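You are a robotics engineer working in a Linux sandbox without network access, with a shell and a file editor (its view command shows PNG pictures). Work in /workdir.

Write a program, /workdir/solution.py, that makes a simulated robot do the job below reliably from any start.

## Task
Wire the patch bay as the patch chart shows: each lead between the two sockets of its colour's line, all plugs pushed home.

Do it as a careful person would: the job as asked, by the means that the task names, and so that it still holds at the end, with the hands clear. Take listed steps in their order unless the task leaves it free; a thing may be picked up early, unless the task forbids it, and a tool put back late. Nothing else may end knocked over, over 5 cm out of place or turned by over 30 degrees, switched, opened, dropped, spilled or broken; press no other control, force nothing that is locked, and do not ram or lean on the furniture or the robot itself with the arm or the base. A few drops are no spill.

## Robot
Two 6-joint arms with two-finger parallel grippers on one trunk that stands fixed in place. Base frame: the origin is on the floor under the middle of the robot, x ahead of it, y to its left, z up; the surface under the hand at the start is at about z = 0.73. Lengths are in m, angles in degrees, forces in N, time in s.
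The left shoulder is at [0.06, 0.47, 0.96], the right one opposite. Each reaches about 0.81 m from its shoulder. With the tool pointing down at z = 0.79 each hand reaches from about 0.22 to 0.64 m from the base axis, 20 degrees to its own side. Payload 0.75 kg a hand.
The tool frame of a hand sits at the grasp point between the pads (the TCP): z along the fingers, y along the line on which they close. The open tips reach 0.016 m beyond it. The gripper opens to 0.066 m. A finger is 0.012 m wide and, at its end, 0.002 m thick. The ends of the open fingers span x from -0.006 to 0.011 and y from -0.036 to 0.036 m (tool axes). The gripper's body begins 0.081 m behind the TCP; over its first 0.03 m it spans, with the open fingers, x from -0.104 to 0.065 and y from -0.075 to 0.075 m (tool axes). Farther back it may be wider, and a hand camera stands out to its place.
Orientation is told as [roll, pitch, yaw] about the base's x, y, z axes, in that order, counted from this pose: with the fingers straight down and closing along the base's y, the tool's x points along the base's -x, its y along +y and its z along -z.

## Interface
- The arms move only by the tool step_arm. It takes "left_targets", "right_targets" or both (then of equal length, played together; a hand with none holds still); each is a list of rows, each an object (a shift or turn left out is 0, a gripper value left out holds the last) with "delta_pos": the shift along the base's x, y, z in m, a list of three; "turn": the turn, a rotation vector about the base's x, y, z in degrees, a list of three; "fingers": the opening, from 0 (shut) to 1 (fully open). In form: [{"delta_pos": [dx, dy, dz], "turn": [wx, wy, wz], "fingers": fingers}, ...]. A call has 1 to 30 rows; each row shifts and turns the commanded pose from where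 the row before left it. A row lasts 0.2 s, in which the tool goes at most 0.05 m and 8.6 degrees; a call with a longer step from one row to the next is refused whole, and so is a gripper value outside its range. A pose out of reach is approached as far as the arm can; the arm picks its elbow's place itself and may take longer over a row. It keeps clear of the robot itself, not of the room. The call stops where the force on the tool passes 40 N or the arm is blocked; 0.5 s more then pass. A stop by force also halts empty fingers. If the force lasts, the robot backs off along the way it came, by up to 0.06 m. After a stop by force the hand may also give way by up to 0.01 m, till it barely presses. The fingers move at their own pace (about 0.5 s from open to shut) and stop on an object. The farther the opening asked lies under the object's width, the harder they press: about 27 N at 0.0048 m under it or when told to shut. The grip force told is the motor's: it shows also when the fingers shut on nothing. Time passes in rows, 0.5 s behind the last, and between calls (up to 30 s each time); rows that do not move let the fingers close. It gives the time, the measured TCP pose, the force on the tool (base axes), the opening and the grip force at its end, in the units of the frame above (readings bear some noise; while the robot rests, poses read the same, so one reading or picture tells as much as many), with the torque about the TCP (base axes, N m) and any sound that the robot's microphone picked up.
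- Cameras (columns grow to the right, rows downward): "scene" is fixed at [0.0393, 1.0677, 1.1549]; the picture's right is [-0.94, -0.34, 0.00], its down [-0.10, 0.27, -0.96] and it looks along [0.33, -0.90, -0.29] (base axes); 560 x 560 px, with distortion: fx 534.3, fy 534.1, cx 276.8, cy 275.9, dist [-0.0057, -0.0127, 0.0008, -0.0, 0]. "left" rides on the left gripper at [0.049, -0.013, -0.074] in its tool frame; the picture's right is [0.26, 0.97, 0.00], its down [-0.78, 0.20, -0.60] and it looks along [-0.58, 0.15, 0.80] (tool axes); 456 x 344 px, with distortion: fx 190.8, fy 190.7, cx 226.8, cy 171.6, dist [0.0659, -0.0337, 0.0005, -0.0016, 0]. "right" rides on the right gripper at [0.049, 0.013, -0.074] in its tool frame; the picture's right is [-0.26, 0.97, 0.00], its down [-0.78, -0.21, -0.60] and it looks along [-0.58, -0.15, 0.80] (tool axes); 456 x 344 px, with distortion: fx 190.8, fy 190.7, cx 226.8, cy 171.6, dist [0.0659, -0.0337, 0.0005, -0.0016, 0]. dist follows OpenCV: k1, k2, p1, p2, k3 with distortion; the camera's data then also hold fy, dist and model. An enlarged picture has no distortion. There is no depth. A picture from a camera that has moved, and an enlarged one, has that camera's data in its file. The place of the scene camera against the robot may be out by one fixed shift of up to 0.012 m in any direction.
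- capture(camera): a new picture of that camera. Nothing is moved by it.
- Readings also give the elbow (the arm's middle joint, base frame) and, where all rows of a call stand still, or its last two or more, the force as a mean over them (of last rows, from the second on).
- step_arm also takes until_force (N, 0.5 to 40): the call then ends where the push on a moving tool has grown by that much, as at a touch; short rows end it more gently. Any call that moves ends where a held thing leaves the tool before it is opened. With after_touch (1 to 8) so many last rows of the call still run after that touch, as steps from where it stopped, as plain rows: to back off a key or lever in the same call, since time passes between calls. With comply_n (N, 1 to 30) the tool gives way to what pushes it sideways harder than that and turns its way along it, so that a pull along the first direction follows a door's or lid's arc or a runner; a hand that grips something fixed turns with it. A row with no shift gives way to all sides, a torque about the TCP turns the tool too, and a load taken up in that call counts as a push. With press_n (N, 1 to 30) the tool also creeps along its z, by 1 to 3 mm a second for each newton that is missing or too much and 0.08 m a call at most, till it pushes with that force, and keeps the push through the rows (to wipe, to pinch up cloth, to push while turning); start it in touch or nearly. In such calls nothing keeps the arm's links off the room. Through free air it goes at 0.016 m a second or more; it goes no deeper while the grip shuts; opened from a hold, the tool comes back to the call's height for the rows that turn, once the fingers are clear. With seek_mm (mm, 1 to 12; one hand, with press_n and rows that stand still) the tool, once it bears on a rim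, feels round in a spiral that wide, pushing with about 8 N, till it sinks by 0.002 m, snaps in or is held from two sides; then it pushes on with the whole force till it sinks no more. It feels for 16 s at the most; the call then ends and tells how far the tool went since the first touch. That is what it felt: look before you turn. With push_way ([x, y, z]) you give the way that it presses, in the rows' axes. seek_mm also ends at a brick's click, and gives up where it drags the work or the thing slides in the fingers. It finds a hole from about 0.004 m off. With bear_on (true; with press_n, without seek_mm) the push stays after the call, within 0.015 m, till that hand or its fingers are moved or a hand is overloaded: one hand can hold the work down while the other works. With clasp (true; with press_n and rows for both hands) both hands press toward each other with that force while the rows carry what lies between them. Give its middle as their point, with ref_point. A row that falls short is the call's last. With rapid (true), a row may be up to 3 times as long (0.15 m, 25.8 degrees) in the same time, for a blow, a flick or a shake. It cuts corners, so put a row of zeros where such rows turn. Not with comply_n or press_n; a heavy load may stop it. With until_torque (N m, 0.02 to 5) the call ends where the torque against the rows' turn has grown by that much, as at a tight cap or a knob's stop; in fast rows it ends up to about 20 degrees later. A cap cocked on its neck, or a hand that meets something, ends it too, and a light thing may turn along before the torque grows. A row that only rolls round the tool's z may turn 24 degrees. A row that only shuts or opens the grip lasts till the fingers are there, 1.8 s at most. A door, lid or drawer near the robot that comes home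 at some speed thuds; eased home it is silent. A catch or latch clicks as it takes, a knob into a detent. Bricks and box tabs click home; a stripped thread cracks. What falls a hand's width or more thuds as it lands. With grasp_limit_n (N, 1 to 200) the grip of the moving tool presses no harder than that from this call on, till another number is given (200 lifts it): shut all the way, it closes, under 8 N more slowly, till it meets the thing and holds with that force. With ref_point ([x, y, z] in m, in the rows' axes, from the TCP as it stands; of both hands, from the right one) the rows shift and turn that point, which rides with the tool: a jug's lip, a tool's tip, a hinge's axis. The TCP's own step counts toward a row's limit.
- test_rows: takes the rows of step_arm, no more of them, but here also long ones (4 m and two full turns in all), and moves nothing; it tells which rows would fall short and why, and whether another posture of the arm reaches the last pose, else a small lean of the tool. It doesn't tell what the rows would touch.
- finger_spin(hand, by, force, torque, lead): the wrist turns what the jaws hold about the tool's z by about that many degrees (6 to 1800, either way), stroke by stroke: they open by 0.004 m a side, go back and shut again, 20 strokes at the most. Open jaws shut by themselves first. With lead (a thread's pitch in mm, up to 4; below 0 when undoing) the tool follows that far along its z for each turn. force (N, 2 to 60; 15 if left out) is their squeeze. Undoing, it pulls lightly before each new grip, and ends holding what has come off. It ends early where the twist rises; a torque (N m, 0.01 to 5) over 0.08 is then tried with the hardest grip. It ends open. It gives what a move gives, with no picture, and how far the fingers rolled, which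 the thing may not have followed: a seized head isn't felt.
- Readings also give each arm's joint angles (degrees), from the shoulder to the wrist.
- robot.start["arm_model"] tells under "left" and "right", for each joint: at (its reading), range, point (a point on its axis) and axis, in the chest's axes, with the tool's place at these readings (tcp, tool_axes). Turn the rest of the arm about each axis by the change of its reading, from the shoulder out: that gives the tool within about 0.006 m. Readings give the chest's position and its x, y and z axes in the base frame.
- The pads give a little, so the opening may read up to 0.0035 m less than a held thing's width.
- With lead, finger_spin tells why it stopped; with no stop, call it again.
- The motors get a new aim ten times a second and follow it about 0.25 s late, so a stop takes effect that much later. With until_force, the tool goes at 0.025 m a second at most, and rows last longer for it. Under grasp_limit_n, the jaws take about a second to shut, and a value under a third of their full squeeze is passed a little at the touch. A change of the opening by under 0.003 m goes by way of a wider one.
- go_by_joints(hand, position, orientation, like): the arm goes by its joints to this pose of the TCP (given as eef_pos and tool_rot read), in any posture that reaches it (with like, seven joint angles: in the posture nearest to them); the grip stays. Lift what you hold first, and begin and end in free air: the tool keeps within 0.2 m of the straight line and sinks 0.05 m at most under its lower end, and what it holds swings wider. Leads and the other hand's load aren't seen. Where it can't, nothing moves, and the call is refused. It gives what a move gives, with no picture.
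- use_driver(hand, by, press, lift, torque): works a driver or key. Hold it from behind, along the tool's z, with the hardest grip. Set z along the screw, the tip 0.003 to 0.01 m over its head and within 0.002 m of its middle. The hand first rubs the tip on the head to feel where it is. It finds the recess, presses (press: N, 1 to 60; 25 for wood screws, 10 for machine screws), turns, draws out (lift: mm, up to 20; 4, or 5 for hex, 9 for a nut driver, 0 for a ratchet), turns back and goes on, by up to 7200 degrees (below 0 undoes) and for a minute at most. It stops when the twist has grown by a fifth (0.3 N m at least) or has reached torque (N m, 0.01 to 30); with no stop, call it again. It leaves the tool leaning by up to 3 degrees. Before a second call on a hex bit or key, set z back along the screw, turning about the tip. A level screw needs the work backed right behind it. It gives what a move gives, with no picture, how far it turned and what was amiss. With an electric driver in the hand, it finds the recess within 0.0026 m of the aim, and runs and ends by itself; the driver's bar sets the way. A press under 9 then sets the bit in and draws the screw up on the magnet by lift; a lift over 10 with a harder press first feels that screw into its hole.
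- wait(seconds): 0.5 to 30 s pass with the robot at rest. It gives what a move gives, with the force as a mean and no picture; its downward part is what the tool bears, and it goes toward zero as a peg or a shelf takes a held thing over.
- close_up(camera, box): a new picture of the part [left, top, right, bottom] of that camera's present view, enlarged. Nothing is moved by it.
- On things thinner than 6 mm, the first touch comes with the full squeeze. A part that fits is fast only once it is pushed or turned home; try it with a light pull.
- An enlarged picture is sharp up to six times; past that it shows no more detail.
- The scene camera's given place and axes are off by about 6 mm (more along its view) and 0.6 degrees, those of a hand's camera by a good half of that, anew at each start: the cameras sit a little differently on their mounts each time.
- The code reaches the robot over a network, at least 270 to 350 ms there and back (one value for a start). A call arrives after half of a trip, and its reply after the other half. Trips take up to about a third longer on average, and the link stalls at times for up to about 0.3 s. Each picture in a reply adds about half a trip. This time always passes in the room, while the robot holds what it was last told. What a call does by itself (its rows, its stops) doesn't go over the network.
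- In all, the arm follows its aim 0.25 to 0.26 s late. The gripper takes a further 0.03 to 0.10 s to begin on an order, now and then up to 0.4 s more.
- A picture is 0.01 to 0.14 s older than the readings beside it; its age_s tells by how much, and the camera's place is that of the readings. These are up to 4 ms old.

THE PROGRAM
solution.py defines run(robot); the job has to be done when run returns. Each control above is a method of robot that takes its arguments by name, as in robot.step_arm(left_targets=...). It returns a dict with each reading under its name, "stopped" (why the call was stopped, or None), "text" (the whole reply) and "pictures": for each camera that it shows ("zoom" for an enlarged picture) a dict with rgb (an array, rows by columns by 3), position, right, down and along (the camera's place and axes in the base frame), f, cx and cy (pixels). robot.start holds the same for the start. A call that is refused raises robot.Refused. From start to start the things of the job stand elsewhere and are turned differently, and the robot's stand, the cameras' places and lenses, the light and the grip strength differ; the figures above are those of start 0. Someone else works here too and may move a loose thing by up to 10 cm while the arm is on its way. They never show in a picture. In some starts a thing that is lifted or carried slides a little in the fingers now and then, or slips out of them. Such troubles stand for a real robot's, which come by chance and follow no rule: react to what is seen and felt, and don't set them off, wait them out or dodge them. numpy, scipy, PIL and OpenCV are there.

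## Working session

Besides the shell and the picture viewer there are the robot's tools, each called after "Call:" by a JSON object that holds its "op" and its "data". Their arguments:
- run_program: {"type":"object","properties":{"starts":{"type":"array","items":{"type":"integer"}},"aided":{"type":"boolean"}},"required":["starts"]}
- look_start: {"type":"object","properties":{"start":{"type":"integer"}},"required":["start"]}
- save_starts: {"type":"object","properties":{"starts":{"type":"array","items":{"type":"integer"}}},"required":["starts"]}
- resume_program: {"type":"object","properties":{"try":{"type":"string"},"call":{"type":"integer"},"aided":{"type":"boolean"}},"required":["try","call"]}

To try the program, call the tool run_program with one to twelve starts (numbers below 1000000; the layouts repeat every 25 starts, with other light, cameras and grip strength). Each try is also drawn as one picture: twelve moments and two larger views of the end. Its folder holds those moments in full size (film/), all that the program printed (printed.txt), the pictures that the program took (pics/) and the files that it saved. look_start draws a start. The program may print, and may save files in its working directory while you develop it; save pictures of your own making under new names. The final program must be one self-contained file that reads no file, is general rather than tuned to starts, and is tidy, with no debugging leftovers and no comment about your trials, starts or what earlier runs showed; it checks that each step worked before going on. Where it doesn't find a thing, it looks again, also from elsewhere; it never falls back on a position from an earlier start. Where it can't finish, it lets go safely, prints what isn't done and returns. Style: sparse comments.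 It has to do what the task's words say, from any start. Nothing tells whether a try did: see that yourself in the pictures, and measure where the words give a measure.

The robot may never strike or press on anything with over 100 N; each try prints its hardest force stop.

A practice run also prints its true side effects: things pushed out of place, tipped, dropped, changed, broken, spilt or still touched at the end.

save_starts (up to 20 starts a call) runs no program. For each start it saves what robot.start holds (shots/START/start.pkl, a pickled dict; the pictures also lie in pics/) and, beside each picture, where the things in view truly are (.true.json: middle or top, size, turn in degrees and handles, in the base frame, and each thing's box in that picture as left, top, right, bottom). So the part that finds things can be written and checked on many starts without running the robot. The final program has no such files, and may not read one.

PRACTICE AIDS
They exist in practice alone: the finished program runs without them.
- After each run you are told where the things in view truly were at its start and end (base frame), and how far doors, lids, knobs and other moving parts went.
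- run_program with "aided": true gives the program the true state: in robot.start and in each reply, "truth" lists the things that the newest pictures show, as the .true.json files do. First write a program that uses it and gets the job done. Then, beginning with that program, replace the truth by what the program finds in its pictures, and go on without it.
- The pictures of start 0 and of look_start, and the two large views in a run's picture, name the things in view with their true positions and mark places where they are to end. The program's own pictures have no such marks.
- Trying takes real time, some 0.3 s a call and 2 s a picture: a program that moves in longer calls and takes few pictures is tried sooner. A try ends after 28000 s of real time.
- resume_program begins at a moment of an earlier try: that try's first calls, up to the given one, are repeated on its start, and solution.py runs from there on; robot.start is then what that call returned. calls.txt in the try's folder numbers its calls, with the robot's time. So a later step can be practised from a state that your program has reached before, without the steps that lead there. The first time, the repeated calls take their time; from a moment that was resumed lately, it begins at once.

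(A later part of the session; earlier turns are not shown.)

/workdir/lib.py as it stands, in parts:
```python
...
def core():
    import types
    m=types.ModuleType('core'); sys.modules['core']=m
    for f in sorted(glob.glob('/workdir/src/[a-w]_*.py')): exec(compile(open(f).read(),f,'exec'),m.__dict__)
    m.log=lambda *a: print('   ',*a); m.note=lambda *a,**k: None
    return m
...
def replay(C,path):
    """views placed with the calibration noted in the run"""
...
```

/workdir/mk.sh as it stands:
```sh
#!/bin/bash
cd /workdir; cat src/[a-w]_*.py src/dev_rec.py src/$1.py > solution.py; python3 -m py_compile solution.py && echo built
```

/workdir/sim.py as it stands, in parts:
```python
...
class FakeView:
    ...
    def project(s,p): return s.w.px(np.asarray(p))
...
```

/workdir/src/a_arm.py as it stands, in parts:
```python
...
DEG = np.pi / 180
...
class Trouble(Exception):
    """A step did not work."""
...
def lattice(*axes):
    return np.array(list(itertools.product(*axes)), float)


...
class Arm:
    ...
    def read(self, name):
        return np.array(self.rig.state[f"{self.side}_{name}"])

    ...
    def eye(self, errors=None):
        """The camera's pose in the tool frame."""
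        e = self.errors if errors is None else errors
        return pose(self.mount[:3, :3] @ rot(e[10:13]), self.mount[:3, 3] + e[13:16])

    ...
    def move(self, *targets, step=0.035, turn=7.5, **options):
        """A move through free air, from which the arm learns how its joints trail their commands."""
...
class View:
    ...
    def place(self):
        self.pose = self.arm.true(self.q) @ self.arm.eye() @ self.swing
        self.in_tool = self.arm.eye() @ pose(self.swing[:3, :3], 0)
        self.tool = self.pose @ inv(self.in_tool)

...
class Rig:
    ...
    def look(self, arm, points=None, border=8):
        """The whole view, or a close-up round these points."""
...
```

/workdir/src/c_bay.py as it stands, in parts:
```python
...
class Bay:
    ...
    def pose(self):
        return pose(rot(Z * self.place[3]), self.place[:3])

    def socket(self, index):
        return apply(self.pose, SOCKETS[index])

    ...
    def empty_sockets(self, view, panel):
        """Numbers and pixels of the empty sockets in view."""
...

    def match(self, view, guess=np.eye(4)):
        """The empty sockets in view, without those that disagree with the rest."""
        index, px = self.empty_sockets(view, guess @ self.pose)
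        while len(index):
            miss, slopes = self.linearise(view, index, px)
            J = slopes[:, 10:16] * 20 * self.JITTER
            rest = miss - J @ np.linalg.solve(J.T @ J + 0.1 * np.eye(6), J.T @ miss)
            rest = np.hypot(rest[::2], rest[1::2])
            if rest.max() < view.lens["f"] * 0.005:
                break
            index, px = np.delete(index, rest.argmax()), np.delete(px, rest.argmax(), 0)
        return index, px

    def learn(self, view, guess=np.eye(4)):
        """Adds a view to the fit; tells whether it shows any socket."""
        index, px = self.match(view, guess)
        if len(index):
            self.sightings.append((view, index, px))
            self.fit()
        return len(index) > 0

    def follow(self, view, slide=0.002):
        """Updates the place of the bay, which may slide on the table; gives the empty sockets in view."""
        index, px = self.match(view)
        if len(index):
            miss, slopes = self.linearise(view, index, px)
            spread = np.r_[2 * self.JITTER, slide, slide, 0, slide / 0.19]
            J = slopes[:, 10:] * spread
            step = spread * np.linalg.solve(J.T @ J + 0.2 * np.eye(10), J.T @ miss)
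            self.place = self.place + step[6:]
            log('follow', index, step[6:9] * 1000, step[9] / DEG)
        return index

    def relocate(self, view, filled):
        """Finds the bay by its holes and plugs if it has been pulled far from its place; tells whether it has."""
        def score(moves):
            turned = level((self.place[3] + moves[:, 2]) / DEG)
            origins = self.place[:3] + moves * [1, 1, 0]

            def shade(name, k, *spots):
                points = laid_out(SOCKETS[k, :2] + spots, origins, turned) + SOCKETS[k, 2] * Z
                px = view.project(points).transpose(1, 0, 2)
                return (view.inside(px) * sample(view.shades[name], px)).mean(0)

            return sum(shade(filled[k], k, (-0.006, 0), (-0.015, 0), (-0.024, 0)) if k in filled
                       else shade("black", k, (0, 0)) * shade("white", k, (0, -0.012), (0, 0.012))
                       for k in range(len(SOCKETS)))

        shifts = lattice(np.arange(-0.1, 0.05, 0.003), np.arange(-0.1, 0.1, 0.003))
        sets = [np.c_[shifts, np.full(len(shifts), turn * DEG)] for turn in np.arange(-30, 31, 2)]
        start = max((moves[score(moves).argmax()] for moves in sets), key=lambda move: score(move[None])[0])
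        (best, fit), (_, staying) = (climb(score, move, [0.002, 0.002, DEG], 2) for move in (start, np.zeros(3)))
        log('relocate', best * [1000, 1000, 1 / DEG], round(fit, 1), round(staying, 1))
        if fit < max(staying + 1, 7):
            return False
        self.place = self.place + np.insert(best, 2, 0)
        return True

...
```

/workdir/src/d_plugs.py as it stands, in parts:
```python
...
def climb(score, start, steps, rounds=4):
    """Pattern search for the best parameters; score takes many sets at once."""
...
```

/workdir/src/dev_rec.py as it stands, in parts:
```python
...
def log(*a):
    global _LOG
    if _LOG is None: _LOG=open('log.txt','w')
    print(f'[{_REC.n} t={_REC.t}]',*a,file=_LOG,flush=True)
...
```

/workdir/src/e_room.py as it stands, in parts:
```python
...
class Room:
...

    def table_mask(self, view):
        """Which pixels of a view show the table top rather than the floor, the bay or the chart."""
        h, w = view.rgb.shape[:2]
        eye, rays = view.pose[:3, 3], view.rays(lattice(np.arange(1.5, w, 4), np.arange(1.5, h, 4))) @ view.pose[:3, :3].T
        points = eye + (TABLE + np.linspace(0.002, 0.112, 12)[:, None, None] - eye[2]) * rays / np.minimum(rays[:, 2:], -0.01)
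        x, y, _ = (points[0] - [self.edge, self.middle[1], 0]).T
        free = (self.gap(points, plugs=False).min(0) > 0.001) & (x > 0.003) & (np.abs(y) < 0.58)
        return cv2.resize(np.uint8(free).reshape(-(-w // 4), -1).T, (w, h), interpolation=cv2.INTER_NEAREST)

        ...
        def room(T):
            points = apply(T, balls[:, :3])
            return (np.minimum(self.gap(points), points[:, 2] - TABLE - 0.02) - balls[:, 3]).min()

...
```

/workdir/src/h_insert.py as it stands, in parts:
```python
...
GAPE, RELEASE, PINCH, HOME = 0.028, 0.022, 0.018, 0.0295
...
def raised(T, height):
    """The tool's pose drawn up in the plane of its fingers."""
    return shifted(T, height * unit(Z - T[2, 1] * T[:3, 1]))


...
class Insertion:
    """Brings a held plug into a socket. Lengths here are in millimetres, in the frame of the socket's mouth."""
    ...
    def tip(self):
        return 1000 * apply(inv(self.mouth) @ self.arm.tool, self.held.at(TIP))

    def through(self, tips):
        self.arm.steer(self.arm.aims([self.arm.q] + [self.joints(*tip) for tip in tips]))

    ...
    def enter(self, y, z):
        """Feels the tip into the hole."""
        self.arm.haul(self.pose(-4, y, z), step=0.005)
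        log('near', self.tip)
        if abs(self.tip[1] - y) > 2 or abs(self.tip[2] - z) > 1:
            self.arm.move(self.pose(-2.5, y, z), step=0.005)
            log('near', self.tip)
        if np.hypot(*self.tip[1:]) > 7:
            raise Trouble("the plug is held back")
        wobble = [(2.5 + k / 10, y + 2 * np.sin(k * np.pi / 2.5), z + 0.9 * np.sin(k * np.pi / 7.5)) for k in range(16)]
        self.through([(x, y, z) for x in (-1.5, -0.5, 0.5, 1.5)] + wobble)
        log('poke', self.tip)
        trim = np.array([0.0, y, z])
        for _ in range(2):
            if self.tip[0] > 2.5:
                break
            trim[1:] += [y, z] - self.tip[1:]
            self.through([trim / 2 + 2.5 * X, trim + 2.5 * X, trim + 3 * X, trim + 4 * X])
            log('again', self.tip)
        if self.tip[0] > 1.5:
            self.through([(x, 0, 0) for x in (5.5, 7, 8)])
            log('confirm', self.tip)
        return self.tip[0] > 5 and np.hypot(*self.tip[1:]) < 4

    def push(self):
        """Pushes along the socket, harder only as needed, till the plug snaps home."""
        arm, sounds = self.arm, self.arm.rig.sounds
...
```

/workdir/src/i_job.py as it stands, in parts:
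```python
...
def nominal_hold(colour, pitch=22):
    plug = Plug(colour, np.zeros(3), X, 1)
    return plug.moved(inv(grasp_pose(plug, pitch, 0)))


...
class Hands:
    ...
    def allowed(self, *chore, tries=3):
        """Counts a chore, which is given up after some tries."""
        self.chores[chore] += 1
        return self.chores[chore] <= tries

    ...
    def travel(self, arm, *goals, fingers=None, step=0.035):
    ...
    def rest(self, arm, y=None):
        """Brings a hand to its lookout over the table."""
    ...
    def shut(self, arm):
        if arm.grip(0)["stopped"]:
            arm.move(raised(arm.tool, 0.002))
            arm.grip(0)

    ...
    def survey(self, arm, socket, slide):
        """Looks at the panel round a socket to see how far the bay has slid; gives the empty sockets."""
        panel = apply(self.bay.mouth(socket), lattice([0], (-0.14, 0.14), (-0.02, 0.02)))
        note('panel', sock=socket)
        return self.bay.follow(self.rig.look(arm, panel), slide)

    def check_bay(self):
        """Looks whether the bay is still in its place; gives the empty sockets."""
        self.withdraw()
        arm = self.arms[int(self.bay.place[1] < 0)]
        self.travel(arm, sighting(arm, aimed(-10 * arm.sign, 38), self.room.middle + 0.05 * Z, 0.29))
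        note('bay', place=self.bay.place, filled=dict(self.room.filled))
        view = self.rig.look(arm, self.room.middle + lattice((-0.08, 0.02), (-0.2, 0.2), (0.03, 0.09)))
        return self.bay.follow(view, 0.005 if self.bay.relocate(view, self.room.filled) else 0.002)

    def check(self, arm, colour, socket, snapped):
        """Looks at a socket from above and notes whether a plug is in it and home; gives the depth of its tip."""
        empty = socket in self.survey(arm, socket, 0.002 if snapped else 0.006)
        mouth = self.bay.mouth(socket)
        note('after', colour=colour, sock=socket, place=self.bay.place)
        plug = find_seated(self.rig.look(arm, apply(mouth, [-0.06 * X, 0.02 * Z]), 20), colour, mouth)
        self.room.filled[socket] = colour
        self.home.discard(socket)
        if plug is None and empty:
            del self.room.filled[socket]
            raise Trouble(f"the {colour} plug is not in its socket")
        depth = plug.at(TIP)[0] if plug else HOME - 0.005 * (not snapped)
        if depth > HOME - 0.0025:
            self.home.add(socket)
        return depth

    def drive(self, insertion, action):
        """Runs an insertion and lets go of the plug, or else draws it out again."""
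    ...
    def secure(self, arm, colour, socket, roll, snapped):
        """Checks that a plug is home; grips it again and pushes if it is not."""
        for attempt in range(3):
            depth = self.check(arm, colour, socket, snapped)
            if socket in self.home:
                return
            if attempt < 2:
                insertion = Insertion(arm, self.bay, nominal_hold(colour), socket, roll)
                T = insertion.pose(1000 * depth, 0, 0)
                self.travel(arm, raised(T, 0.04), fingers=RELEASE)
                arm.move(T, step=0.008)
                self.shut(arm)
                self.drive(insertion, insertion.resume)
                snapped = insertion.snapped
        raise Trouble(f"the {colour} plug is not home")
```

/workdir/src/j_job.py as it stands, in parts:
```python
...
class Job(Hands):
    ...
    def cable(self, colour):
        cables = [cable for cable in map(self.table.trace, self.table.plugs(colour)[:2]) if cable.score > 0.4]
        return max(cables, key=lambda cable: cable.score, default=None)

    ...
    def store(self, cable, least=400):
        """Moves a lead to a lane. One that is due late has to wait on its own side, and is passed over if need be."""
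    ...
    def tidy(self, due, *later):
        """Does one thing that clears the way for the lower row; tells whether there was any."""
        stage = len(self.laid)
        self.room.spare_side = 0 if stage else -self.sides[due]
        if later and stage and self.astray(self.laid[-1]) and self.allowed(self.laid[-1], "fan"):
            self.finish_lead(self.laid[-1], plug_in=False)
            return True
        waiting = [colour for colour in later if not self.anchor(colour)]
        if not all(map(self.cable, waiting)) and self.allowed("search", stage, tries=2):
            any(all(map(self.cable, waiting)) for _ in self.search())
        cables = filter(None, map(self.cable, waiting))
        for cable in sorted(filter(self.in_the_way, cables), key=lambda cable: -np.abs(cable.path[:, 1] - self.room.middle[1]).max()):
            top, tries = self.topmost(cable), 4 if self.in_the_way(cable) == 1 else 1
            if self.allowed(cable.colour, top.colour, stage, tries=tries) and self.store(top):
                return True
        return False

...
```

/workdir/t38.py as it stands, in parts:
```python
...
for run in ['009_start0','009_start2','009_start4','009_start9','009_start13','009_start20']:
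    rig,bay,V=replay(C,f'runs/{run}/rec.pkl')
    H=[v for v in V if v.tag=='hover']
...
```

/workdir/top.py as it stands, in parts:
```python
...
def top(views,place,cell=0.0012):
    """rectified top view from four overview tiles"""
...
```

```bash
cd /workdir; awk -F'[][ ]' '$2>=864 && $2<=985' runs/019_start74/log.txt | cut -c1-170
```

```text
[866 t=2080.1] plugs orange [(array([-0.102, -0.214]), -61, 0.57)]
[866 t=2080.1] ===== orange 12 right 23 22 0
[868 t=2087.1] hover [-1.5 -3.   0. ] 1.5 0.92
[870 t=2089.1] hover [ 0.25 -1.    0.  ] 0.0 0.87
[870 t=2089.1] triangulated [0. 0. 0.] -7.5 0.92
[870 t=2089.1] finger room -0.01 -0.007 0.028 covered
[872 t=2093.1] down [0.981 0.648 0.09 ] -0.4512742208443443
[873 t=2094.3] shut -0.4433317942491577 0.0124
[875 t=2096.4] lifted 0.88 [-2.264 -0.33  13.697] 22.2 0.0124 True
[875 t=2096.4] way (np.float64(8.94282045745324), 0)
[878 t=2102.3] held 0.96 [-2.767 -0.378 14.123] 21.8 0.0124
[878 t=2102.3] hole [-0.35 -0.35] 0.94
[879 t=2104.3] near [-4.562 -0.873 -5.421]
[880 t=2105.6] near [-3.166 -0.513 -2.699]
[881 t=2110.6] poke [0.515 4.963 4.871]
[882 t=2112.2] again [ 2.224 -0.809 -2.376]
[883 t=2113.8] again [ 2.052 -1.38  -1.338]
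[884 t=2115.3] confirm [1.854 0.87  0.19 ]
[886 t=2116.7] held 0.95 [-2.482 -0.383 13.551] 22.0 0.0124
[886 t=2116.7] hole [-0.35 -0.85] 0.98
[887 t=2118.7] near [-3.618 -1.454 -0.484]
[888 t=2123.5] poke [-0.086  0.78   4.552]
[889 t=2125.2] again [ 1.172 -0.531  0.974]
[890 t=2126.8] again [ 2.681 -0.49  -0.148]
[891 t=2128.2] confirm [ 2.246 -0.522  0.422]
[893 t=2129.7] held 0.94 [-2.279 -0.263 13.435] 22.2 0.0124
[893 t=2129.7] hole [-0.425 -0.425] 0.95
[894 t=2131.7] near [-4.157 -2.926  1.071]
[895 t=2132.7] near [-2.17  -1.277  3.454]
[896 t=2137.6] poke [ 2.138 -0.302  0.049]
[897 t=2139.2] again [1.516 0.658 0.425]
[898 t=2140.9] again [1.874 0.268 0.196]
[899 t=2142.3] confirm [ 2.583  0.752 -0.624]
[901 t=2143.7] held 0.93 [-2.956 -0.515 14.306] 22.3 0.0124
[901 t=2143.7] hole [-0.125 -0.5  ] 0.93
[902 t=2145.8] near [-4.467 -2.153 -3.109]
[903 t=2146.8] near [-3.251 -2.273 -0.402]
[904 t=2151.7] poke [ 0.692  4.31  -0.718]
[905 t=2153.3] again [ 2.989 -0.912 -0.997]
[906 t=2154.7] confirm [ 3.465  0.353 -1.052]
[908 t=2156.3] held 0.96 [-2.486 -0.523 13.682] 22.4 0.0124
[908 t=2156.3] hole [-0.7   -0.625] 0.96
[909 t=2158.3] near [-5.504  1.227 -0.434]
[910 t=2163.1] poke [ 4.221  0.218 -0.735]
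[911 t=2164.6] confirm [ 4.569  0.144 -0.64 ]
[913 t=2166.0] held 0.95 [-2.434 -0.474 13.771] 22.6 0.0124
[913 t=2166.0] hole [-0.425 -0.475] 0.96
[914 t=2168.0] near [-4.074 -2.522 -0.219]
[915 t=2172.8] poke [ 1.534 -0.778  0.406]
[916 t=2174.5] again [ 2.873 -0.736 -0.877]
[917 t=2175.9] confirm [ 2.84   0.003 -0.781]
[919 t=2177.3] held 0.93 [-2.373 -0.418 13.753] 22.7 0.0124
[919 t=2177.3] hole [-0.35 -0.55] 0.97
[920 t=2179.3] near [-3.433 -2.931  0.598]
[921 t=2180.4] near [-2.921 -2.536  1.581]
[922 t=2185.3] poke [0.213 3.571 1.051]
[923 t=2187.0] again [ 2.326 -0.874  0.017]
[924 t=2188.6] again [0.74  0.503 1.895]
[926 t=2190.1] held 0.94 [-2.11  -0.378 13.287] 23.4 0.0124
[926 t=2190.1] hole [-0.425 -0.275] 0.99
[927 t=2192.3] near [-4.23   0.691 -3.905]
[928 t=2193.4] near [-2.57   1.981 -0.064]
[929 t=2198.2] poke [ 4.103  0.092 -0.479]
[930 t=2199.7] confirm [ 4.733  0.118 -0.796]
[930 t=2199.7] drive Traceback (most recent call last):
[933 t=2203.6] follow [6] [-0.876  0.114  0.   ] -0.1156388319403306
[933 t=2203.6] TROUBLE <run_path>.Trouble: the plug did not find the socket
[933 t=2203.6] set down 3 [-0.104 -0.205 -0.049] -30
[935 t=2211.5] let go 0.0124 21.9
[941 t=2221.7] relocate [1. 0. 0.] 14.2 14.2
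[941 t=2221.7] follow [ 6 14 12] [ 0.676 -0.236  0.   ] 0.049649924575282264
[946 t=2226.7] plugs orange [(array([-0.095, -0.204]), -52, 0.64)]
[946 t=2226.7] ===== orange 12 right 22 22 0
[948 t=2232.9] hover [-2.5 -5.5  0. ] 5.2 0.84
[950 t=2234.9] hover [ 1.5  -0.25  0.  ] 0.0 0.8
[950 t=2234.9] triangulated [-1.132  0.935  1.5  ] -10.0 0.86
[950 t=2234.9] finger room 0.19 -0.007 0.018 covered
[952 t=2238.7] down [0.105 0.898 0.386] -0.3970720096797553
[953 t=2240.0] shut -0.30076541235768417 0.0123
[955 t=2242.0] lifted 0.7 [-2.008 -0.766 12.763] 28.8 0.0123 True
[955 t=2242.0] way (np.float64(5.088970202544321), 0)
[958 t=2248.4] held 0.84 [-1.992 -0.678 11.68 ] 29.5 0.0122
[958 t=2248.4] hole [-0.225 -0.575] 0.94
[959 t=2250.4] near [-5.013  0.402 -5.386]
[960 t=2251.7] near [-3.277 -0.808 -1.041]
[961 t=2256.6] poke [1.479 2.807 2.694]
[962 t=2258.2] again [ 3.202 -1.096 -2.033]
[963 t=2259.7] confirm [ 3.352 -0.06  -0.008]
[965 t=2261.1] held 0.84 [-1.95  -0.992 10.987] 29.6 0.0122
[965 t=2261.1] hole [-0.35  -0.375] 0.97
[966 t=2263.1] near [-4.653  0.127 -0.102]
[967 t=2267.9] poke [ 3.155 -0.938 -0.331]
[968 t=2269.4] confirm [ 3.028 -0.082  0.139]
[970 t=2270.8] held 0.85 [-1.576 -0.682 10.669] 29.8 0.0122
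[970 t=2270.8] hole [-0.075 -0.375] 0.97
[971 t=2272.8] near [-3.25   0.023  0.311]
[972 t=2277.7] poke [0.587 4.217 3.132]
[973 t=2279.3] again [ 3.873 -0.536 -1.437]
[974 t=2280.8] confirm [ 5.15  -0.598 -0.336]
[975 t=2282.4] push 0 [ 7.23  -0.513 -0.352]
[976 t=2284.0] push 4 [11.549 -1.185 -0.225]
[977 t=2285.7] push 4 [17.574 -1.117 -0.   ]
[978 t=2287.3] push 4 [18.819 -0.782 -0.413]
[979 t=2289.0] push 8 [20.654 -0.874 -0.366]
[980 t=2290.7]    step_arm None ['heard: snap']
[980 t=2290.7] push 12 [30.472 -1.566 -0.316]
[981 t=2292.4] unloaded [30.421 -1.196 -0.535]
[981 t=2292.4] let go 0.0122 22.0
[985 t=2296.6] follow [ 6 14] [-0.246  0.218  0.   ] -0.03551340965031564
```

```bash
cd /workdir; grep -nE "white" runs/019_start66/log.txt | cut -c1-200 | head -50; cat src/g_table.py
```

```text
25:[114 t=194.8] covered white by red
32:[132 t=234.7] covered white by red
41:[154 t=285.0] covered white by red
83:[207 t=378.1] covered white by red
91:[226 t=418.1] covered white by red
99:[244 t=456.2] covered white by red
108:[262 t=494.2] covered white by red
116:[281 t=532.9] covered white by red
126:[303 t=592.7] covered white by red
169:[356 t=682.0] covered white by red
177:[374 t=719.5] covered white by red
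185:[392 t=755.7] covered white by red
193:[411 t=794.4] covered white by red
202:[429 t=834.4] covered white by red
212:[451 t=890.4] covered white by red
243:[486 t=951.2] covered white by red
251:[502 t=979.6] covered white by red
259:[520 t=1018.6] covered white by red
267:[538 t=1056.1] covered white by red
275:[557 t=1093.0] covered white by red
305:[590 t=1147.8] covered white by red
313:[607 t=1174.6] covered white by red
322:[628 t=1214.9] covered white by red
330:[647 t=1251.1] covered white by red
338:[663 t=1279.0] covered white by red
374:[703 t=1347.6] plugs white [(array([-0.115,  0.294]), -76, 0.82), (array([-0.071,  0.305]), -76, 0.81)]
376:[703 t=1347.6] ===== white lift to left 0 0 0 174 0 [ 0.1  -0.01] 60
383:[722 t=1392.8] plugs white [(array([-0.106,  0.129]), 63, 0.8)]
385:[722 t=1392.8] ===== white 3 right 5 22 0
423:[765 t=1473.6] seated white [-15.   0.] 0.92 0.57
500:[861 t=1630.2] plugs white [(array([-0.107, -0.138]), -60, 0.72)]
501:[861 t=1630.2] ===== white 13 right 8 22 0
524:[887 t=1674.4] seated white [-16.5   0.5] 0.89 0.43
693:[1090 t=1992.6] HOME [0, 1, 2, 3, 4, 5, 7, 8, 9, 10, 11, 12, 13, 15] setbacks {'orange': 0, 'yellow': 0, 'blue': 0, 'purple': 0, 'red': 0, 'white': 0, 'green': 0}


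# ---------------------------------------------------------------- the table top

LENGTH, STRIDE, CORD, CELL = 0.27, 0.005, 0.0022, 0.002
# A cable is set in a U. Its hand is 1 if it leads to the left of the plug it was traced from, else -1.
Cable = collections.namedtuple("Cable", "colour path hand score")
# A place for a whole lead, and the move that brings it there: "drag", "lift", or a lift with a "trail" at its end.
Bed = collections.namedtuple("Bed", "cost bend yaw move")
TRAIL = 0.11
# Waiting leads lie in lanes at these distances from the table's edge; the outer lanes are filled first.
LANES, LANE_COSTS = np.array([0.065, 0.15, 0.235, 0.32]), np.array([0, 20, 20, 0])


def mirrored(half):
    return np.r_[half, np.multiply(half, [1, -1])]


# A lead at rest, measured from the middle of its bend: along it and across it.
SPAN = 0.145
U_CABLE = mirrored([(0, 0.004), (0.002, 0.013), (0.008, 0.022), (0.014, 0.029),
                    *lattice(np.arange(0.02, 0.11, 0.01), [0.036])])
U_PLUGS = mirrored(lattice(np.arange(0.115, 0.2, 0.01), np.arange(0.008, 0.04, 0.01)))
U_OUTLINE = mirrored([(0, 0.01), (0.03, 0.037), (SPAN + TIP, 0.033)])


def laid_out(shape, origins, axes):
    return origins[:, None] + shape[:, :1] * axes[:, None] + shape[:, 1:] * np.cross(Z, axes)[:, None]


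def mate_of(plug, hand, spread):
    """Where a lead's other plug lies when the U is spread open by this angle."""
    back, aside = (np.interp(spread, (0, 25, 50, 70, 90), v)
                   for v in ((0, 0.055, 0.095, 0.122, 0.155), (0.043, 0.098, 0.127, 0.14, 0.15)))
    yaw = heading(plug.axis)
    centre = plug.centre - back * level(yaw) + hand * aside * level(yaw + 90)
    return Plug(plug.colour, np.r_[centre[:2], TABLE + RADIUS], level(yaw + hand * spread), 1)


def dragged(cable, bends, share=1.0):
    """A lead's bend and heading after this share of a straight pull of its bend to these places."""
    start = cable.path[len(cable.path) // 2]
    back = heading((start - bends).T)
    skew = heading(cable.path[[0, -1]].mean(0) - start) - back
    fading = np.exp(-share * np.linalg.norm(bends - start, axis=-1) / SPAN)
    return start + share * (bends - start), back + 2 * np.arctan(fading * np.tan(skew * DEG / 2)) / DEG


def remembered(method):
    def recall(self, key):
        if (method, key) not in self.known:
            self.known[method, key] = method(self, key)
        return self.known[method, key]
    return recall


class Table:
    """What lies on the table, as some views show it, each within its region."""

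    def __init__(self, room, views):
        self.room, self.views, self.known = room, views, {}
        for view, _ in views:
            view.shades["white"] *= room.table_mask(view)

    @remembered
    def plugs(self, colour):
        found = [find_plugs(view, colour, region, functools.partial(self.in_sight, view)) for view, region in self.views]
        return [plug for plug in distinct(found) if plug.centre[0] > self.room.edge - 0.01]

    def in_sight(self, view, point):
        ray = np.linspace(point, view.pose[:3, 3], 100)
        return self.room.gap(ray, plugs=False).min() > 0 and self.room.plug_gap(ray).min() > 0.005

    def shades(self, points, *names):
        """How surely each view shows one of these shades at each point."""
        spots = [(view, view.project(points)) for view, _ in self.views]
        return np.array([view.inside(px) * sum(sample(view.shades[name], px) for name in names) for view, px in spots])

    def shade(self, points, *names):
        return self.shades(points, *names).max(0)

    def clutter(self, points, *ignoring):
        """The share of these points that is not seen to be bare table."""
        return 1 - np.minimum(1.5 * self.shade(points, "wood", *ignoring), 1).mean(-1)

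    def front_edge(self):
        x, y, _ = self.room.middle
        xs = x + np.arange(-0.29, -0.19, 0.001)
        wood = self.shade(lattice(xs, y + np.arange(-0.5, 0.5, 0.005), [TABLE]).reshape(len(xs), -1, 3), "wood").mean(1)
        return xs[2 + np.argmax(wood[4:] - wood[:-4])]

    @remembered
    def taken(self, colour):
        """A map of where the other leads lie; what is hidden counts a little."""
        grid = np.dstack(np.broadcast_arrays(*np.meshgrid(*(np.arange(n) for n in (260, 640))), 0)) * CELL + self.corner
        taken = 0.15 * (1 - np.minimum(1.5 * self.shade(grid, "wood"), 1))
        # Pins show as white.
        for (_, region), others in zip(self.views, self.shades(grid, *set(TINTS) - {colour} | {"white"})):
            taken = np.maximum(taken, others * ((grid > region.min(0)) & (grid < region.max(0)))[..., :2].all(2))
        for plug in self.plugs(colour)[:2]:
            for line, width in ((plug.at(np.array([TAIL, TIP])), 9), (self.trace(plug).path, 5)):
                cv2.polylines(taken, [np.int32((line - self.corner)[:, :2] / CELL + 0.5)], False, 0, width)
        return cv2.blur(cv2.dilate(cv2.blur(taken, (2, 2)), np.ones((4, 4))), (3, 3))

    @property
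    def corner(self):
        return self.room.middle - [0.28, 0.64, -CORD]

    def taken_at(self, colour, points):
        cells = np.array_split((points - self.corner)[..., :2] / CELL, len(points) // 9000 + 1)
        return np.concatenate([sample(self.taken(colour), part) for part in cells])

    def crowding(self, colour, points):
        """How much other leads are in the way of each set of points."""
        taken = self.taken_at(colour, points)
        return taken.mean(1) + 0.08 * taken.max(1)

    def crossed(self, cable):
        """Whether another lead shows on both sides of this cable somewhere."""
        aside = 0.009 * np.cross(Z, unit(np.gradient(cable.path, axis=0)))
        sides = self.taken_at(cable.colour, cable.path + [aside, -aside])
        return cv2.dilate(sides, np.ones((1, 7))).min(0).max() > 0.55

    @remembered
    def trace(self, plug):
        """Follows the cable from a plug to its other end."""
        turns, start = np.array([0, 4, -4, 10, -10, 18, -18, 30, -30]), plug.at(TAIL)
        paths, yaws, scores = start[None, None], np.array([heading(-plug.axis)]), np.zeros(1)
        mates = [p for p in self.plugs(plug.colour)[:2] if p.score > 0.55 and np.linalg.norm(p.centre - plug.centre) > 0.01]
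        for run in np.arange(STRIDE, LENGTH + 0.001, STRIDE):
            yaws = np.add.outer(yaws, turns).ravel()
            ends = np.repeat(paths[:, -1], len(turns), 0) + STRIDE * level(yaws)
            ends[:, 2] = np.interp(run, (0.02, 0.12), (start[2], TABLE + CORD))
            own = self.shade(ends, plug.colour)
            scores = np.add.outer(scores, -0.5 * (turns / 30) ** 2).ravel() + own
            scores -= 0.6 * (1 - own) * self.shade(ends, "wood")
            # Where the cable does not show, it is taken to head for the other plug.
            leg = min(LENGTH - run, 0.05)
            short = sum(np.linalg.norm(ends - mate.at(TAIL - leg), axis=1) - (LENGTH - run - leg) for mate in mates[:1])
            order = np.argsort(100 * np.maximum(short, 0) - scores)
            cells = np.c_[ends[:, :2] / 0.0015, yaws / 10].round()[order] @ [1e8, 1e4, 1]
            best = order[np.sort(np.unique(cells, return_index=True)[1])[:250]]
            paths = np.concatenate([paths[best // len(turns)], ends[best, None]], 1)
            yaws, scores = yaws[best], scores[best]
        return Cable(plug.colour, paths[0], 1 if yaws[0] < heading(-plug.axis) else -1, scores[0] / len(paths[0]))

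    def outline(self, colour, path, first, last):
        """Points along a lead's cable and a part of its plugs, close together."""
        ends = [plug.at(np.arange(first, last, 0.001)) for plug in self.plugs(colour)[:2]]
        return np.concatenate([*np.linspace(path[:-1], path[1:], 5, endpoint=False), *ends])

    def lies_on(self, upper, lower):
        """Whether the first of these leads hides the second where they cross."""
        points = self.outline(lower.colour, lower.path[2:-2], -0.012, 0.012)
        gaps = np.linalg.norm(points[:, None, :2] - self.outline(upper.colour, upper.path, TAIL, TIP)[:, :2], axis=2).min(1)
        if gaps.min() > 0.002:
            return False
        seen = self.shades(points[gaps < 0.015], lower.colour)
        return (seen[seen.sum(1).argmax(), gaps[gaps < 0.015] < 0.004] < 0.3).sum() >= 3

    def cord(self, colour, point, yaw):
        """The middle and heading of the nearest straight bit of this cable; None if there is only bare table."""
        aside, turn = lattice(np.arange(-0.018, 0.0181, 0.0005), np.arange(-45, 46, 5)).T
        centres, axes = point + aside[:, None] * level(yaw + 90), level(yaw + turn)
        on, off = (self.shade(laid_out(lattice(np.linspace(-0.006, 0.006, 7), across), centres, axes), colour).mean(1)
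                   for across in ((-0.0015, 0, 0.0015), (-0.0045, 0.0045)))
        scores = on - off - 10 * np.abs(aside) - 0.002 * np.abs(turn)
        best = scores.argmax()
        log('cord', round(aside[best] * 1000, 1), turn[best], round(scores[best], 2))
        if scores[best] > 0.45:
            return centres[best], yaw + turn[best]
        return (point, yaw) if self.clutter(point[None]) > 0.5 else None

    def berths(self, colour, centres, axes):
        """The cost of laying plugs of this colour here: each needs bare table round it."""
        points = laid_out(lattice(np.arange(-0.03, 0.05, 0.005), np.arange(-0.024, 0.025, 0.004)), centres, axes)
        return 100 * self.crowding(colour, points) + self.room.hazard(points[:, ::11])

    def overlap(self, colour, bends, yaws):
        """The cost of the other leads under a whole lead that lies so."""
        return sum(weight * self.crowding(colour, laid_out(shape, bends, level(yaws)))
                   for weight, shape in ((300, U_PLUGS), (200, U_CABLE)))

    def beds(self, cable, move, aside):
        """Beds for a lead, either aside or in the middle."""
        room, colour = self.room, cable.colour
        x, y, yaws = lattice(np.arange(0.03, 0.38, 0.005), np.arange(-0.55, 0.56, 0.02),
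                             [0] if move == "drag" else range(-180, 180, 15)).T
        bends, costs = np.c_[x, y, 0 * x] + [room.edge, room.middle[1], TABLE + CORD], 25.0 + 10 * (move == "lift")
        if move == "drag":
            (start, first), (_, yaws) = dragged(cable, bends, 0), dragged(cable, bends)
            # Plugs catch on a cable that crosses their lead.
            costs = 60 * self.crossed(cable) + 1000.0 * (((start - bends) * level(first)).sum(1) < 0.015)
        axes = level(yaws)
        inset = x + SPAN * axes[:, 0]
        if move != "drag":
            # Plugs that are lowered onto the table may topple sideways.
            costs += 1000 * (inset < 0.1) + 1000 * np.maximum(0.125 - inset, 0)
        if aside:
            costs += np.min(500 * (np.abs(x[:, None] - LANES) + np.abs(inset[:, None] - LANES)) + LANE_COSTS, 1)
            costs += 1000 * np.maximum(np.abs(inset - x) - 0.05, 0)
            costs += 15 * (axes[:, 1] * y > 0) + 20 * np.abs(np.abs(y) - 0.5) + 1000 * (np.abs(y) < 0.25)
        else:
            costs += 1000 * (np.abs(bends[:, 1] + SPAN * axes[:, 1]) > 0.16) + 1000 * (x.round(3) * 1000 % 10 > 1)
        bends, yaws, axes, costs = (v[costs < 200] for v in (bends, yaws, axes, costs))
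        outline = laid_out(U_OUTLINE, bends, axes)
        costs += room.hazard(outline) + 1000 * aside * room.work_area(outline, 0.02).max(1)
        if move == "trail":
            costs += room.hazard(outline + TRAIL * axes[:, None])
        bends, yaws, axes, costs = (v[costs < 200] for v in (bends, yaws, axes, costs))
        if len(bends):
            costs += self.overlap(colour, bends, yaws)
            if move == "drag":
                costs += sum(self.overlap(colour, *dragged(cable, bends, share)) for share in (0.4, 0.7)) / 6
            if move == "trail":
                costs += self.overlap(colour, bends + TRAIL * axes, yaws) / 3
        return [Bed(*bed, move) for bed in zip(costs, bends, yaws)]
```

View /workdir/runs/019_start66/film.png

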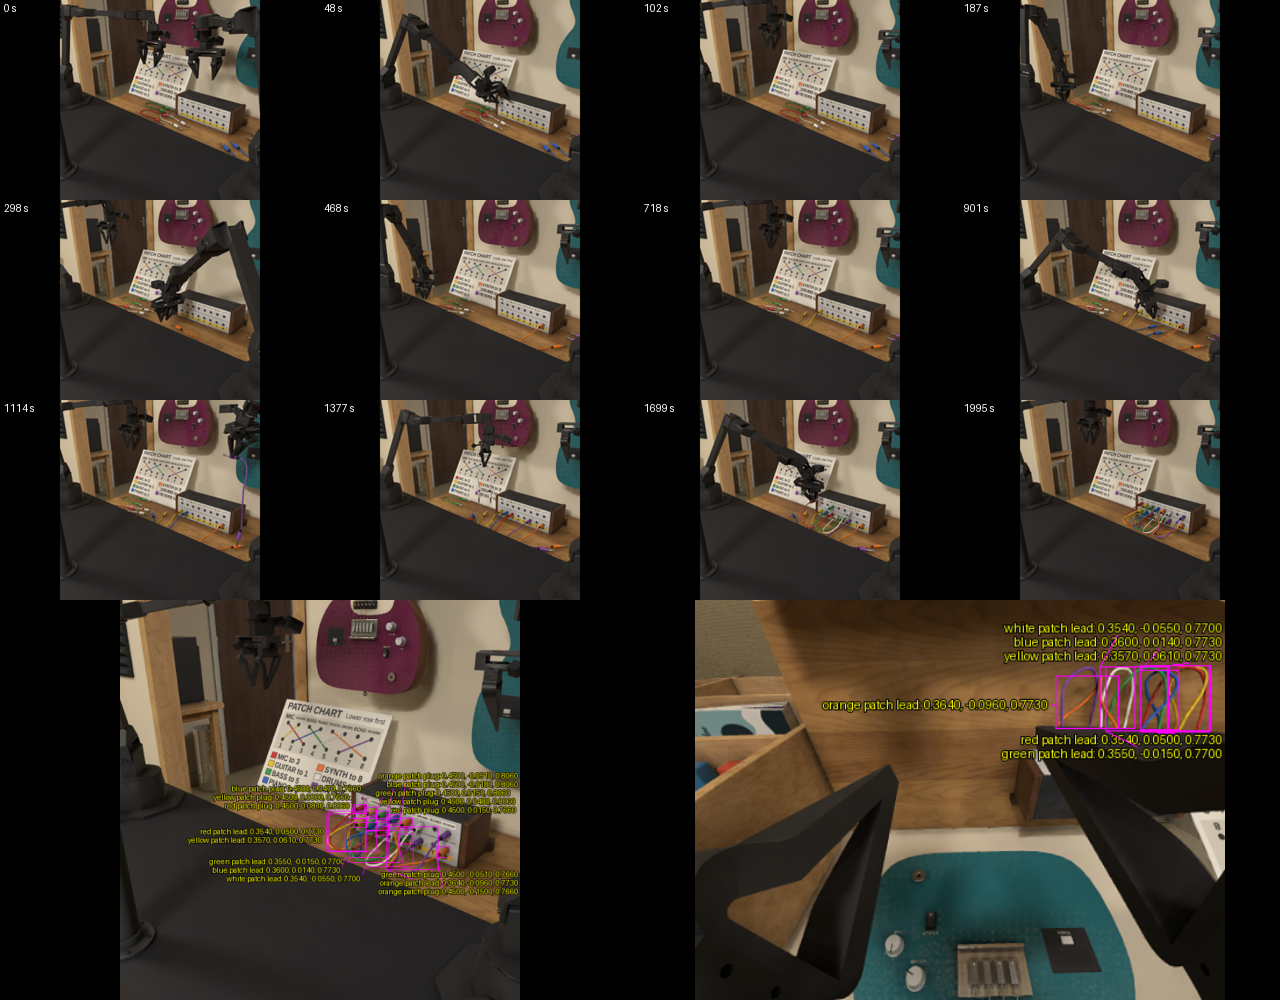

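```bash
cd /workdir; cat > t91.py <<'E'
import re,glob,collections,numpy as np
allc=[];first=[]
for d in sorted(glob.glob('runs/01[4-9]_start*')+glob.glob('runs/02*_start*')):
    try: L=open(d+'/log.txt').read().split('\n')
    except OSError: continue
    prev=None; out=[]
    for l in L:
        m=re.match(r'\[(\d+) t=([\d.]+)\] (poke|again|confirm|push) (.*)',l)
        if not m: continue
        n,t,k,x=m.groups(); v=[float(v) for v in re.findall(r'-?[\d.]+',x[x.index('['):])]
        if k=='confirm':
            allc.append(v[0])
            if not(v[0]>5 and np.hypot(*v[1:])<4): out.append(f'{n}:{prev[0]:.1f}>{v[0]:.1f}({v[1]:.1f},{v[2]:.1f})')
        prev=v
    if out: print(d[5:],' '.join(out))
print(np.histogram(allc,np.arange(-1,12)))
E
python3 t91.py
```

```text
014_start10 640:16.6>16.9(-5.6,4.0) 829:3.2>3.5(-0.8,-0.6) 837:1.8>3.4(-0.9,-2.8) 874:3.3>3.4(-0.9,-1.6) 880:3.7>4.0(-1.0,-0.2) 886:3.5>3.6(-0.8,-2.1) 892:3.2>3.4(-0.7,-2.3)
014_start14 703:2.6>3.4(0.1,-0.0)
014_start2 551:1.9>1.9(0.8,-2.1)
014_start4 616:2.7>2.8(-1.5,-0.7) 623:2.4>2.7(0.2,0.1)
016_start33 688:2.7>4.9(-0.2,-1.7)
016_start44 652:23.7>24.0(16.9,-1.3) 710:1.7>1.7(1.2,-0.3) 718:1.5>1.7(1.4,-1.2)
018_start29 193:1.7>1.6(1.8,-2.5)
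018_start30 247:2.7>3.4(-1.1,-3.0)
018_start37 1164:4.2>4.2(0.6,0.8)
018_start39 702:2.8>4.5(-0.4,1.1)
018_start40 731:3.6>4.6(-1.4,-0.3)
019_start43 484:4.1>4.8(-0.0,1.3)
019_start48 541:2.6>2.8(-1.0,-0.8) 547:3.2>3.3(-1.3,-0.3) 553:2.7>4.0(-0.3,-0.1)
019_start62 738:2.7>4.6(0.4,0.2)
019_start66 747:2.4>3.2(0.3,0.1) 837:3.2>3.8(-1.1,-0.6)
019_start67 667:1.6>4.7(-0.1,-0.2) 741:4.1>5.0(-0.3,1.0) 746:3.4>4.7(-0.0,0.9)
019_start74 884:2.1>1.9(0.9,0.2) 891:2.7>2.2(-0.5,0.4) 899:1.9>2.6(0.8,-0.6) 906:3.0>3.5(0.4,-1.1) 911:4.2>4.6(0.1,-0.6) 917:2.9>2.8(0.0,-0.8) 930:4.1>4.7(0.1,-0.8) 963:3.2>3.4(-0.1,-0.0) 968:3.2>3.0(-0.1,0.1)
(array([  0,   0,   5,   6,  14,  12,  29,  70, 207, 198,  40,   2]), array([-1,  0,  1,  2,  3,  4,  5,  6,  7,  8,  9, 10, 11]))
```

```bash
cd /workdir; python3 - <<'E'
def sub(p,a,b):
    s=open(p).read(); assert s.count(a)==1,(p,a,s.count(a)); open(p,'w').write(s.replace(a,b))
c='src/c_bay.py'
sub(c,'''    def match(self, view, guess=np.eye(4)):
        """The empty sockets in view, without those that disagree with the rest."""
        index, px = self.empty_sockets(view, guess @ self.pose)
        while''','''    def agreeing(self, view, index, px):
        """These sightings of sockets, without those that disagree with the rest."""
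        while''')
sub(c,"index, px = self.match(view, guess)\n","index, px = self.agreeing(view, *self.empty_sockets(view, guess @ self.pose))\n")
sub(c,'''    def follow(self, view, slide=0.002):
        """Updates the place of the bay, which may slide on the table; gives the empty sockets in view."""
        index, px = self.match(view)
''','''    def follow(self, view, filled, slide):
        """Updates the place of the bay, which may slide, by its unfilled sockets; gives all that look empty."""
        empty, spots = self.empty_sockets(view, self.pose)
        unfilled = ~np.isin(empty, list(filled))
        index, px = self.agreeing(view, empty[unfilled], spots[unfilled])
''')
sub(c,'''            log('follow', index, step[6:9] * 1000, step[9] / DEG)
        return index
''','''            log('follow', index, empty, step[6:9] * 1000, step[9] / DEG)
        return [k for k, spot in zip(empty, spots)
                if np.linalg.norm(view.project(self.socket(k)) - spot) < 0.02 * view.lens["f"]]
''')
sub(c,'''        (best, fit), (_, staying) = (climb(score, move, [0.002, 0.002, DEG], 2) for move in (start, np.zeros(3)))
''','''        best, fit = climb(score, start, [0.002, 0.002, DEG], 2)
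        staying = score(lattice(*[np.arange(-4, 5)] * 3) * [0.001, 0.001, 0.75 * DEG]).max()
''')
i='src/i_job.py'
sub(i,"return self.bay.follow(self.rig.look(arm, panel), slide)","return self.bay.follow(self.rig.look(arm, panel), [socket, *self.room.filled], slide)")
sub(i,'''        return self.bay.follow(view, 0.005 if self.bay.relocate(view, self.room.filled) else 0.002)
''','''        moved = self.bay.relocate(view, self.room.filled)
        return self.bay.follow(view, self.room.filled, 0.005 if moved else 0.002)
''')
sub(i,"if depth > HOME - 0.0025:","if depth > HOME - (0.0025 if snapped else 0.00075):")
sub(i,'''            if attempt < 2:
                insertion = Insertion(arm, self.bay, nominal_hold(colour), socket, roll)
                T = insertion.pose(1000 * depth, 0, 0)
                self.travel(arm, raised(T, 0.04), fingers=RELEASE)
                arm.move(T, step=0.008)
                self.shut(arm)
                self.drive(insertion, insertion.resume)
                snapped = insertion.snapped
        raise Trouble(f"the {colour} plug is not home")
''','''            if attempt == 2 or self.room.overhung(socket):
                raise Trouble(f"the {colour} plug is not home")
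            insertion = Insertion(arm, self.bay, nominal_hold(colour), socket, roll)
            T = insertion.pose(1000 * depth, 0, 0)
            self.travel(arm, raised(T, 0.04), fingers=RELEASE)
            arm.move(T, step=0.008)
            self.shut(arm)
            self.drive(insertion, insertion.resume)
            snapped = insertion.snapped
''')
sub('src/e_room.py','''    def table_mask(self''','''    def overhung(self, socket):
        """Whether plugs of the upper row keep the fingers from this socket."""
        return any(k // 8 > socket // 8 and abs(k % 8 - socket % 8) < 2 for k in self.filled)

    def table_mask(self''')
sub('src/h_insert.py','''            log('confirm', self.tip)
''','''            log('confirm', self.tip)
        if 2.5 < self.tip[0] <= 5:
            self.through([(9, 1, 0), (10, -1, 0), (11, 0, 0)])
            log('firmer', self.tip)
''')
sub('src/j_job.py','''            if self.allowed(cable.colour, top.colour, stage, tries=tries) and self.store(top):
''','''            if self.allowed(cable.colour, stage if top is cable else top.colour, tries=tries) and self.store(top):
''')
E
grep -n "\.match(\|\.follow(" src/[a-w]_*.py lib.py top.py sim.py; cat lib.py | head -60; cat simall.sh; for f in runs/01[4-7]*/rec.pkl; do echo -n "$f "; done
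```

```text
src/i_job.py:341:        return self.bay.follow(self.rig.look(arm, panel), [socket, *self.room.filled], slide)
src/i_job.py:351:        return self.bay.follow(view, self.room.filled, 0.005 if moved else 0.002)
import pickle,cv2,numpy as np,glob,sys
np.set_printoptions(precision=4,suppress=True,linewidth=170)
def load(path):
    out=[]
    with open(path,'rb') as f:
        while True:
            try: e=pickle.load(f)
            except Exception: break
            if e[0]!='note':
                for p in e[2].get('pictures',{}).values(): p['rgb']=cv2.imdecode(np.frombuffer(p.pop('png'),'u1'),1)
            out.append(e)
    return out
def core():
    import types
    m=types.ModuleType('core'); sys.modules['core']=m
    for f in sorted(glob.glob('/workdir/src/[a-w]_*.py')): exec(compile(open(f).read(),f,'exec'),m.__dict__)
    m.log=lambda *a: print('   ',*a); m.note=lambda *a,**k: None
    return m
class Fake:
    def __init__(s,start): s.start=start
def views(C,path):
    """all hand views of a record, with the latest note"""
    log=load(path); rig=C.Rig(Fake(log[0][2])); out=[]; tag=None;n=0;kw={}
    for name,args,r in log[1:]:
        if name=='note': tag=args;kw=r; continue
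        n+=1
        if 'left_eef_pos' in r:
            rig.state.update(r)
            for a in rig.arms: a.update()
        if name in('capture','close_up') and args['camera']!='scene':
            a=rig.arms[args['camera']=='right']; v=C.View(a,list(r['pictures'].values())[0]); v.tag=tag; v.n=n; v.kw=kw; out.append(v)
    return rig,out
def draw(C,im,v,p,col=(255,0,255),txt=None,k=1):
    px=v.project(p.at(np.array([-0.015,0.015,0.045])))*k
    a,b,c=[tuple(np.clip(q,-9999,9999).round().astype(int).tolist()) for q in px]
    cv2.line(im,a,c,col,1,cv2.LINE_AA); cv2.circle(im,c,2,col,-1); cv2.circle(im,a,1,(0,255,255),-1); cv2.circle(im,b,1,(0,255,255),-1)
    cv2.putText(im,txt or f'{p.colour[0]}{p.score*100:.0f}',(a[0]+3,a[1]+14),0,0.4,(255,255,255),1,cv2.LINE_AA)
def replay(C,path):
    """views placed with the calibration noted in the run"""
    rig,V=views(C,path); bay=C.Bay(rig)
    for e in load(path):
        if e[0]=='note' and e[1]=='calibrated':
            for a,er,w in zip(rig.arms,e[2]['errors'],e[2]['white']): a.errors=er; a.white=w
            bay.place=e[2]['place']; break
    for v in V: v.place()
    return rig,bay,V
def bright(v,g=0.75): return (255*(v.rgb[:,:,::-1]/255.)**g).astype('u1').copy()
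def scenes(path):
    out=[];tag=None
    for name,args,r in load(path)[1:]:
        if name=='note': tag=r.get('what',args)
        elif args.get('camera')=='scene':
            im=(255*(list(r['pictures'].values())[0]['rgb'][:,:,::-1]/255.)**0.7).astype('u1').copy(); cv2.putText(im,str(tag),(5,25),0,0.9,(0,255,255),2); out.append(im)
    return out
export OMP_NUM_THREADS=1 OPENBLAS_NUM_THREADS=1
python3 sim.py 25 33 34 35 41 42 44 46 47 > /tmp/a.txt 2>&1 &
python3 sim.py 49 1 13 2 4 6 14 20 > /tmp/b.txt 2>&1; wait
cat /tmp/a.txt /tmp/b.txt | sed "s/'//g; s/PLUG/>/g"
runs/014_start0/rec.pkl runs/014_start16/rec.pkl runs/014_start8/rec.pkl runs/014_start9/rec.pkl runs/015_start1/rec.pkl runs/015_start13/rec.pkl runs/015_start16/rec.pkl runs/015_start9/rec.pkl runs/017_start28/rec.pkl runs/017_start36/rec.pkl runs/017_start69/rec.pkl runs/017_start71/rec.pkl 
```

```bash
cd /workdir; cat > t92.py <<'E'
from lib import *
C=core()
for run in sys.argv[1:]:
    path=f'runs/{run}/rec.pkl'; rig,bay,V=replay(C,path); print(run)
    filled={}
    for v in V:
        if v.tag=='over': bay.place=v.kw['place']; filled=dict(v.kw['filled'])
        if v.tag=='panel': print(v.n,'panel',v.kw['sock'],sorted(filled),[int(k) for k in bay.follow(v,[v.kw['sock'],*filled],0.002)])
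        if v.tag=='bay':
            bay.place=v.kw['place']; f=v.kw['filled']
            print(v.n,'bay',bay.relocate(v,f),sorted(f),[int(k) for k in bay.follow(v,f,0.002)])
            for d in ([0.016,0.007,0,-0.07],[0.008,0,0,0],[0,0.008,0,0]):
                bay.place=v.kw['place']+d; m=bay.relocate(v,f); bay.follow(v,f,0.005 if m else 0.002); print('   off',d,m,(bay.place-v.kw['place'])*[1000,1000,1000,57.3])
E
python3 t92.py 014_start0 017_start28 015_start9 2>&1 | cut -c1-170 | head -120
```

```text
014_start0
    follow [ 3  5  4  6 15 14] [ 3  5  4  6 15 14] [ 0.4969 -0.324   0.    ] 0.1787955722573663
183 panel 7 [] [3, 5, 4, 6, 15, 14]
    follow [4 3 2 1 9 8] [4 3 2 1 9 8] [-0.2472 -0.1963  0.    ] -0.1403211662266647
236 panel 0 [7] [4, 3, 2, 1, 9, 8]
    follow [5 4 3 2 9 8] [5 4 3 2 9 8] [-0.1767 -0.187   0.    ] -0.008405452089954019
289 panel 1 [0, 7] [5, 4, 3, 2, 9, 8]
    follow [ 3  2  6  4 12 14 13] [ 3  2  6  4 12 14 13] [-0.0977  0.1125  0.    ] 0.15906511230079204
342 panel 5 [0, 1, 7] [3, 2, 6, 4, 12, 14, 13]
    follow [ 6  4  3 11 10  9] [ 6  4  3 11 10  9] [0.5685 0.3053 0.    ] -0.3431256546748565
410 panel 2 [0, 1, 5, 7] [6, 4, 3, 11, 10, 9]
    follow [ 4  6 11 10 12] [ 4  6 11 10 12] [-0.1678 -0.2288  0.    ] -0.00923400100062642
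445 panel 3 [0, 1, 2, 5, 7] [4, 6, 11, 10, 12]
    follow [ 6 12 11 13] [ 6 12 11 13] [0.4913 0.2157 0.    ] -0.11510083349837502
477 panel 4 [0, 1, 2, 3, 5, 7] [6, 12, 11, 13]
    follow [ 6  9  8 12 11 14 13] [ 6  9  8 12 11 14 13] [-0.3086 -0.3557  0.    ] 0.2852461079218807
508 panel 10 [0, 1, 2, 3, 4, 5, 7] [6, 9, 8, 12, 11, 14, 13]
    follow [ 6  9 14 12 11 15] [ 6  9 14 12 11 15] [-0.0884 -0.1519  0.    ] 0.15148902715024604
541 panel 13 [0, 1, 2, 3, 4, 5, 7, 10] [6, 9, 14, 12, 11, 15]
017_start28
015_start9
    follow [ 6  5  4  3 15 14] [ 6  5  4  3 15 14] [ 0.1189 -0.1421  0.    ] -0.0234042281345095
186 panel 7 [] [6, 5, 4, 3, 15, 14]
```

```bash
cd /workdir; python3 t92.py 014_start16 014_start8 014_start9 015_start1 015_start13 015_start16 017_start36 017_start69 017_start71 2>&1 | grep -vE "panel|^    follow" | cut -c1-170 | head -80
```

```text
014_start16
014_start8
014_start9
015_start1
015_start13
015_start16
017_start36
017_start69
017_start71
```

```bash
cd /workdir; cat > t93.py <<'E'
from lib import *
C=core()
for run in sys.argv[1:]:
    path=f'runs/{run}/rec.pkl'; rig,bay,V=replay(C,path); print(run); place=bay.place.copy()
    for v in [v for v in V if v.tag=='find'][:2]:
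        for d in ([0,0,0,0],[0.016,0.007,0,-0.07],[0.008,0,0,0],[0,0.008,0,0]):
            bay.place=place+d; m=bay.relocate(v,{}); bay.follow(v,{},0.005 if m else 0.002); print('   off',d,m,(bay.place-place)*[1000,1000,1000,57.3])
E
python3 t93.py 014_start0 2>&1 | grep -v follow| cut -c1-170; bash mk.sh x_full
```

```text
014_start0
    relocate [0. 0. 0.] 13.1 13.1
   off [0, 0, 0, 0] False [0.0849 0.1    0.     0.0708]
    relocate [-16.  -7.   4.] 13.1 0.1
   off [0.016, 0.007, 0, -0.07] True [0.1026 0.1531 0.     0.0918]
    relocate [-8.  0.  0.] 13.1 5.9
   off [0.008, 0, 0, 0] True [0.1036 0.1538 0.     0.0929]
    relocate [ 0. -8.  0.] 13.1 1.7
   off [0, 0.008, 0, 0] True [0.1036 0.1538 0.     0.0929]
    relocate [1. 0. 0.] 12.3 12.3
   off [0, 0, 0, 0] False [ 0.1624 -0.1206  0.      0.1183]
    relocate [-15.  -7.   4.] 12.2 0.0
   off [0.016, 0.007, 0, -0.07] True [ 0.2229 -0.1389  0.      0.1534]
    relocate [-7.  0.  0.] 12.3 6.8
   off [0.008, 0, 0, 0] True [ 0.2199 -0.1382  0.      0.1536]
    relocate [ 1. -8.  0.] 12.3 0.1
   off [0, 0.008, 0, 0] True [ 0.2199 -0.1382  0.      0.1536]
built
```

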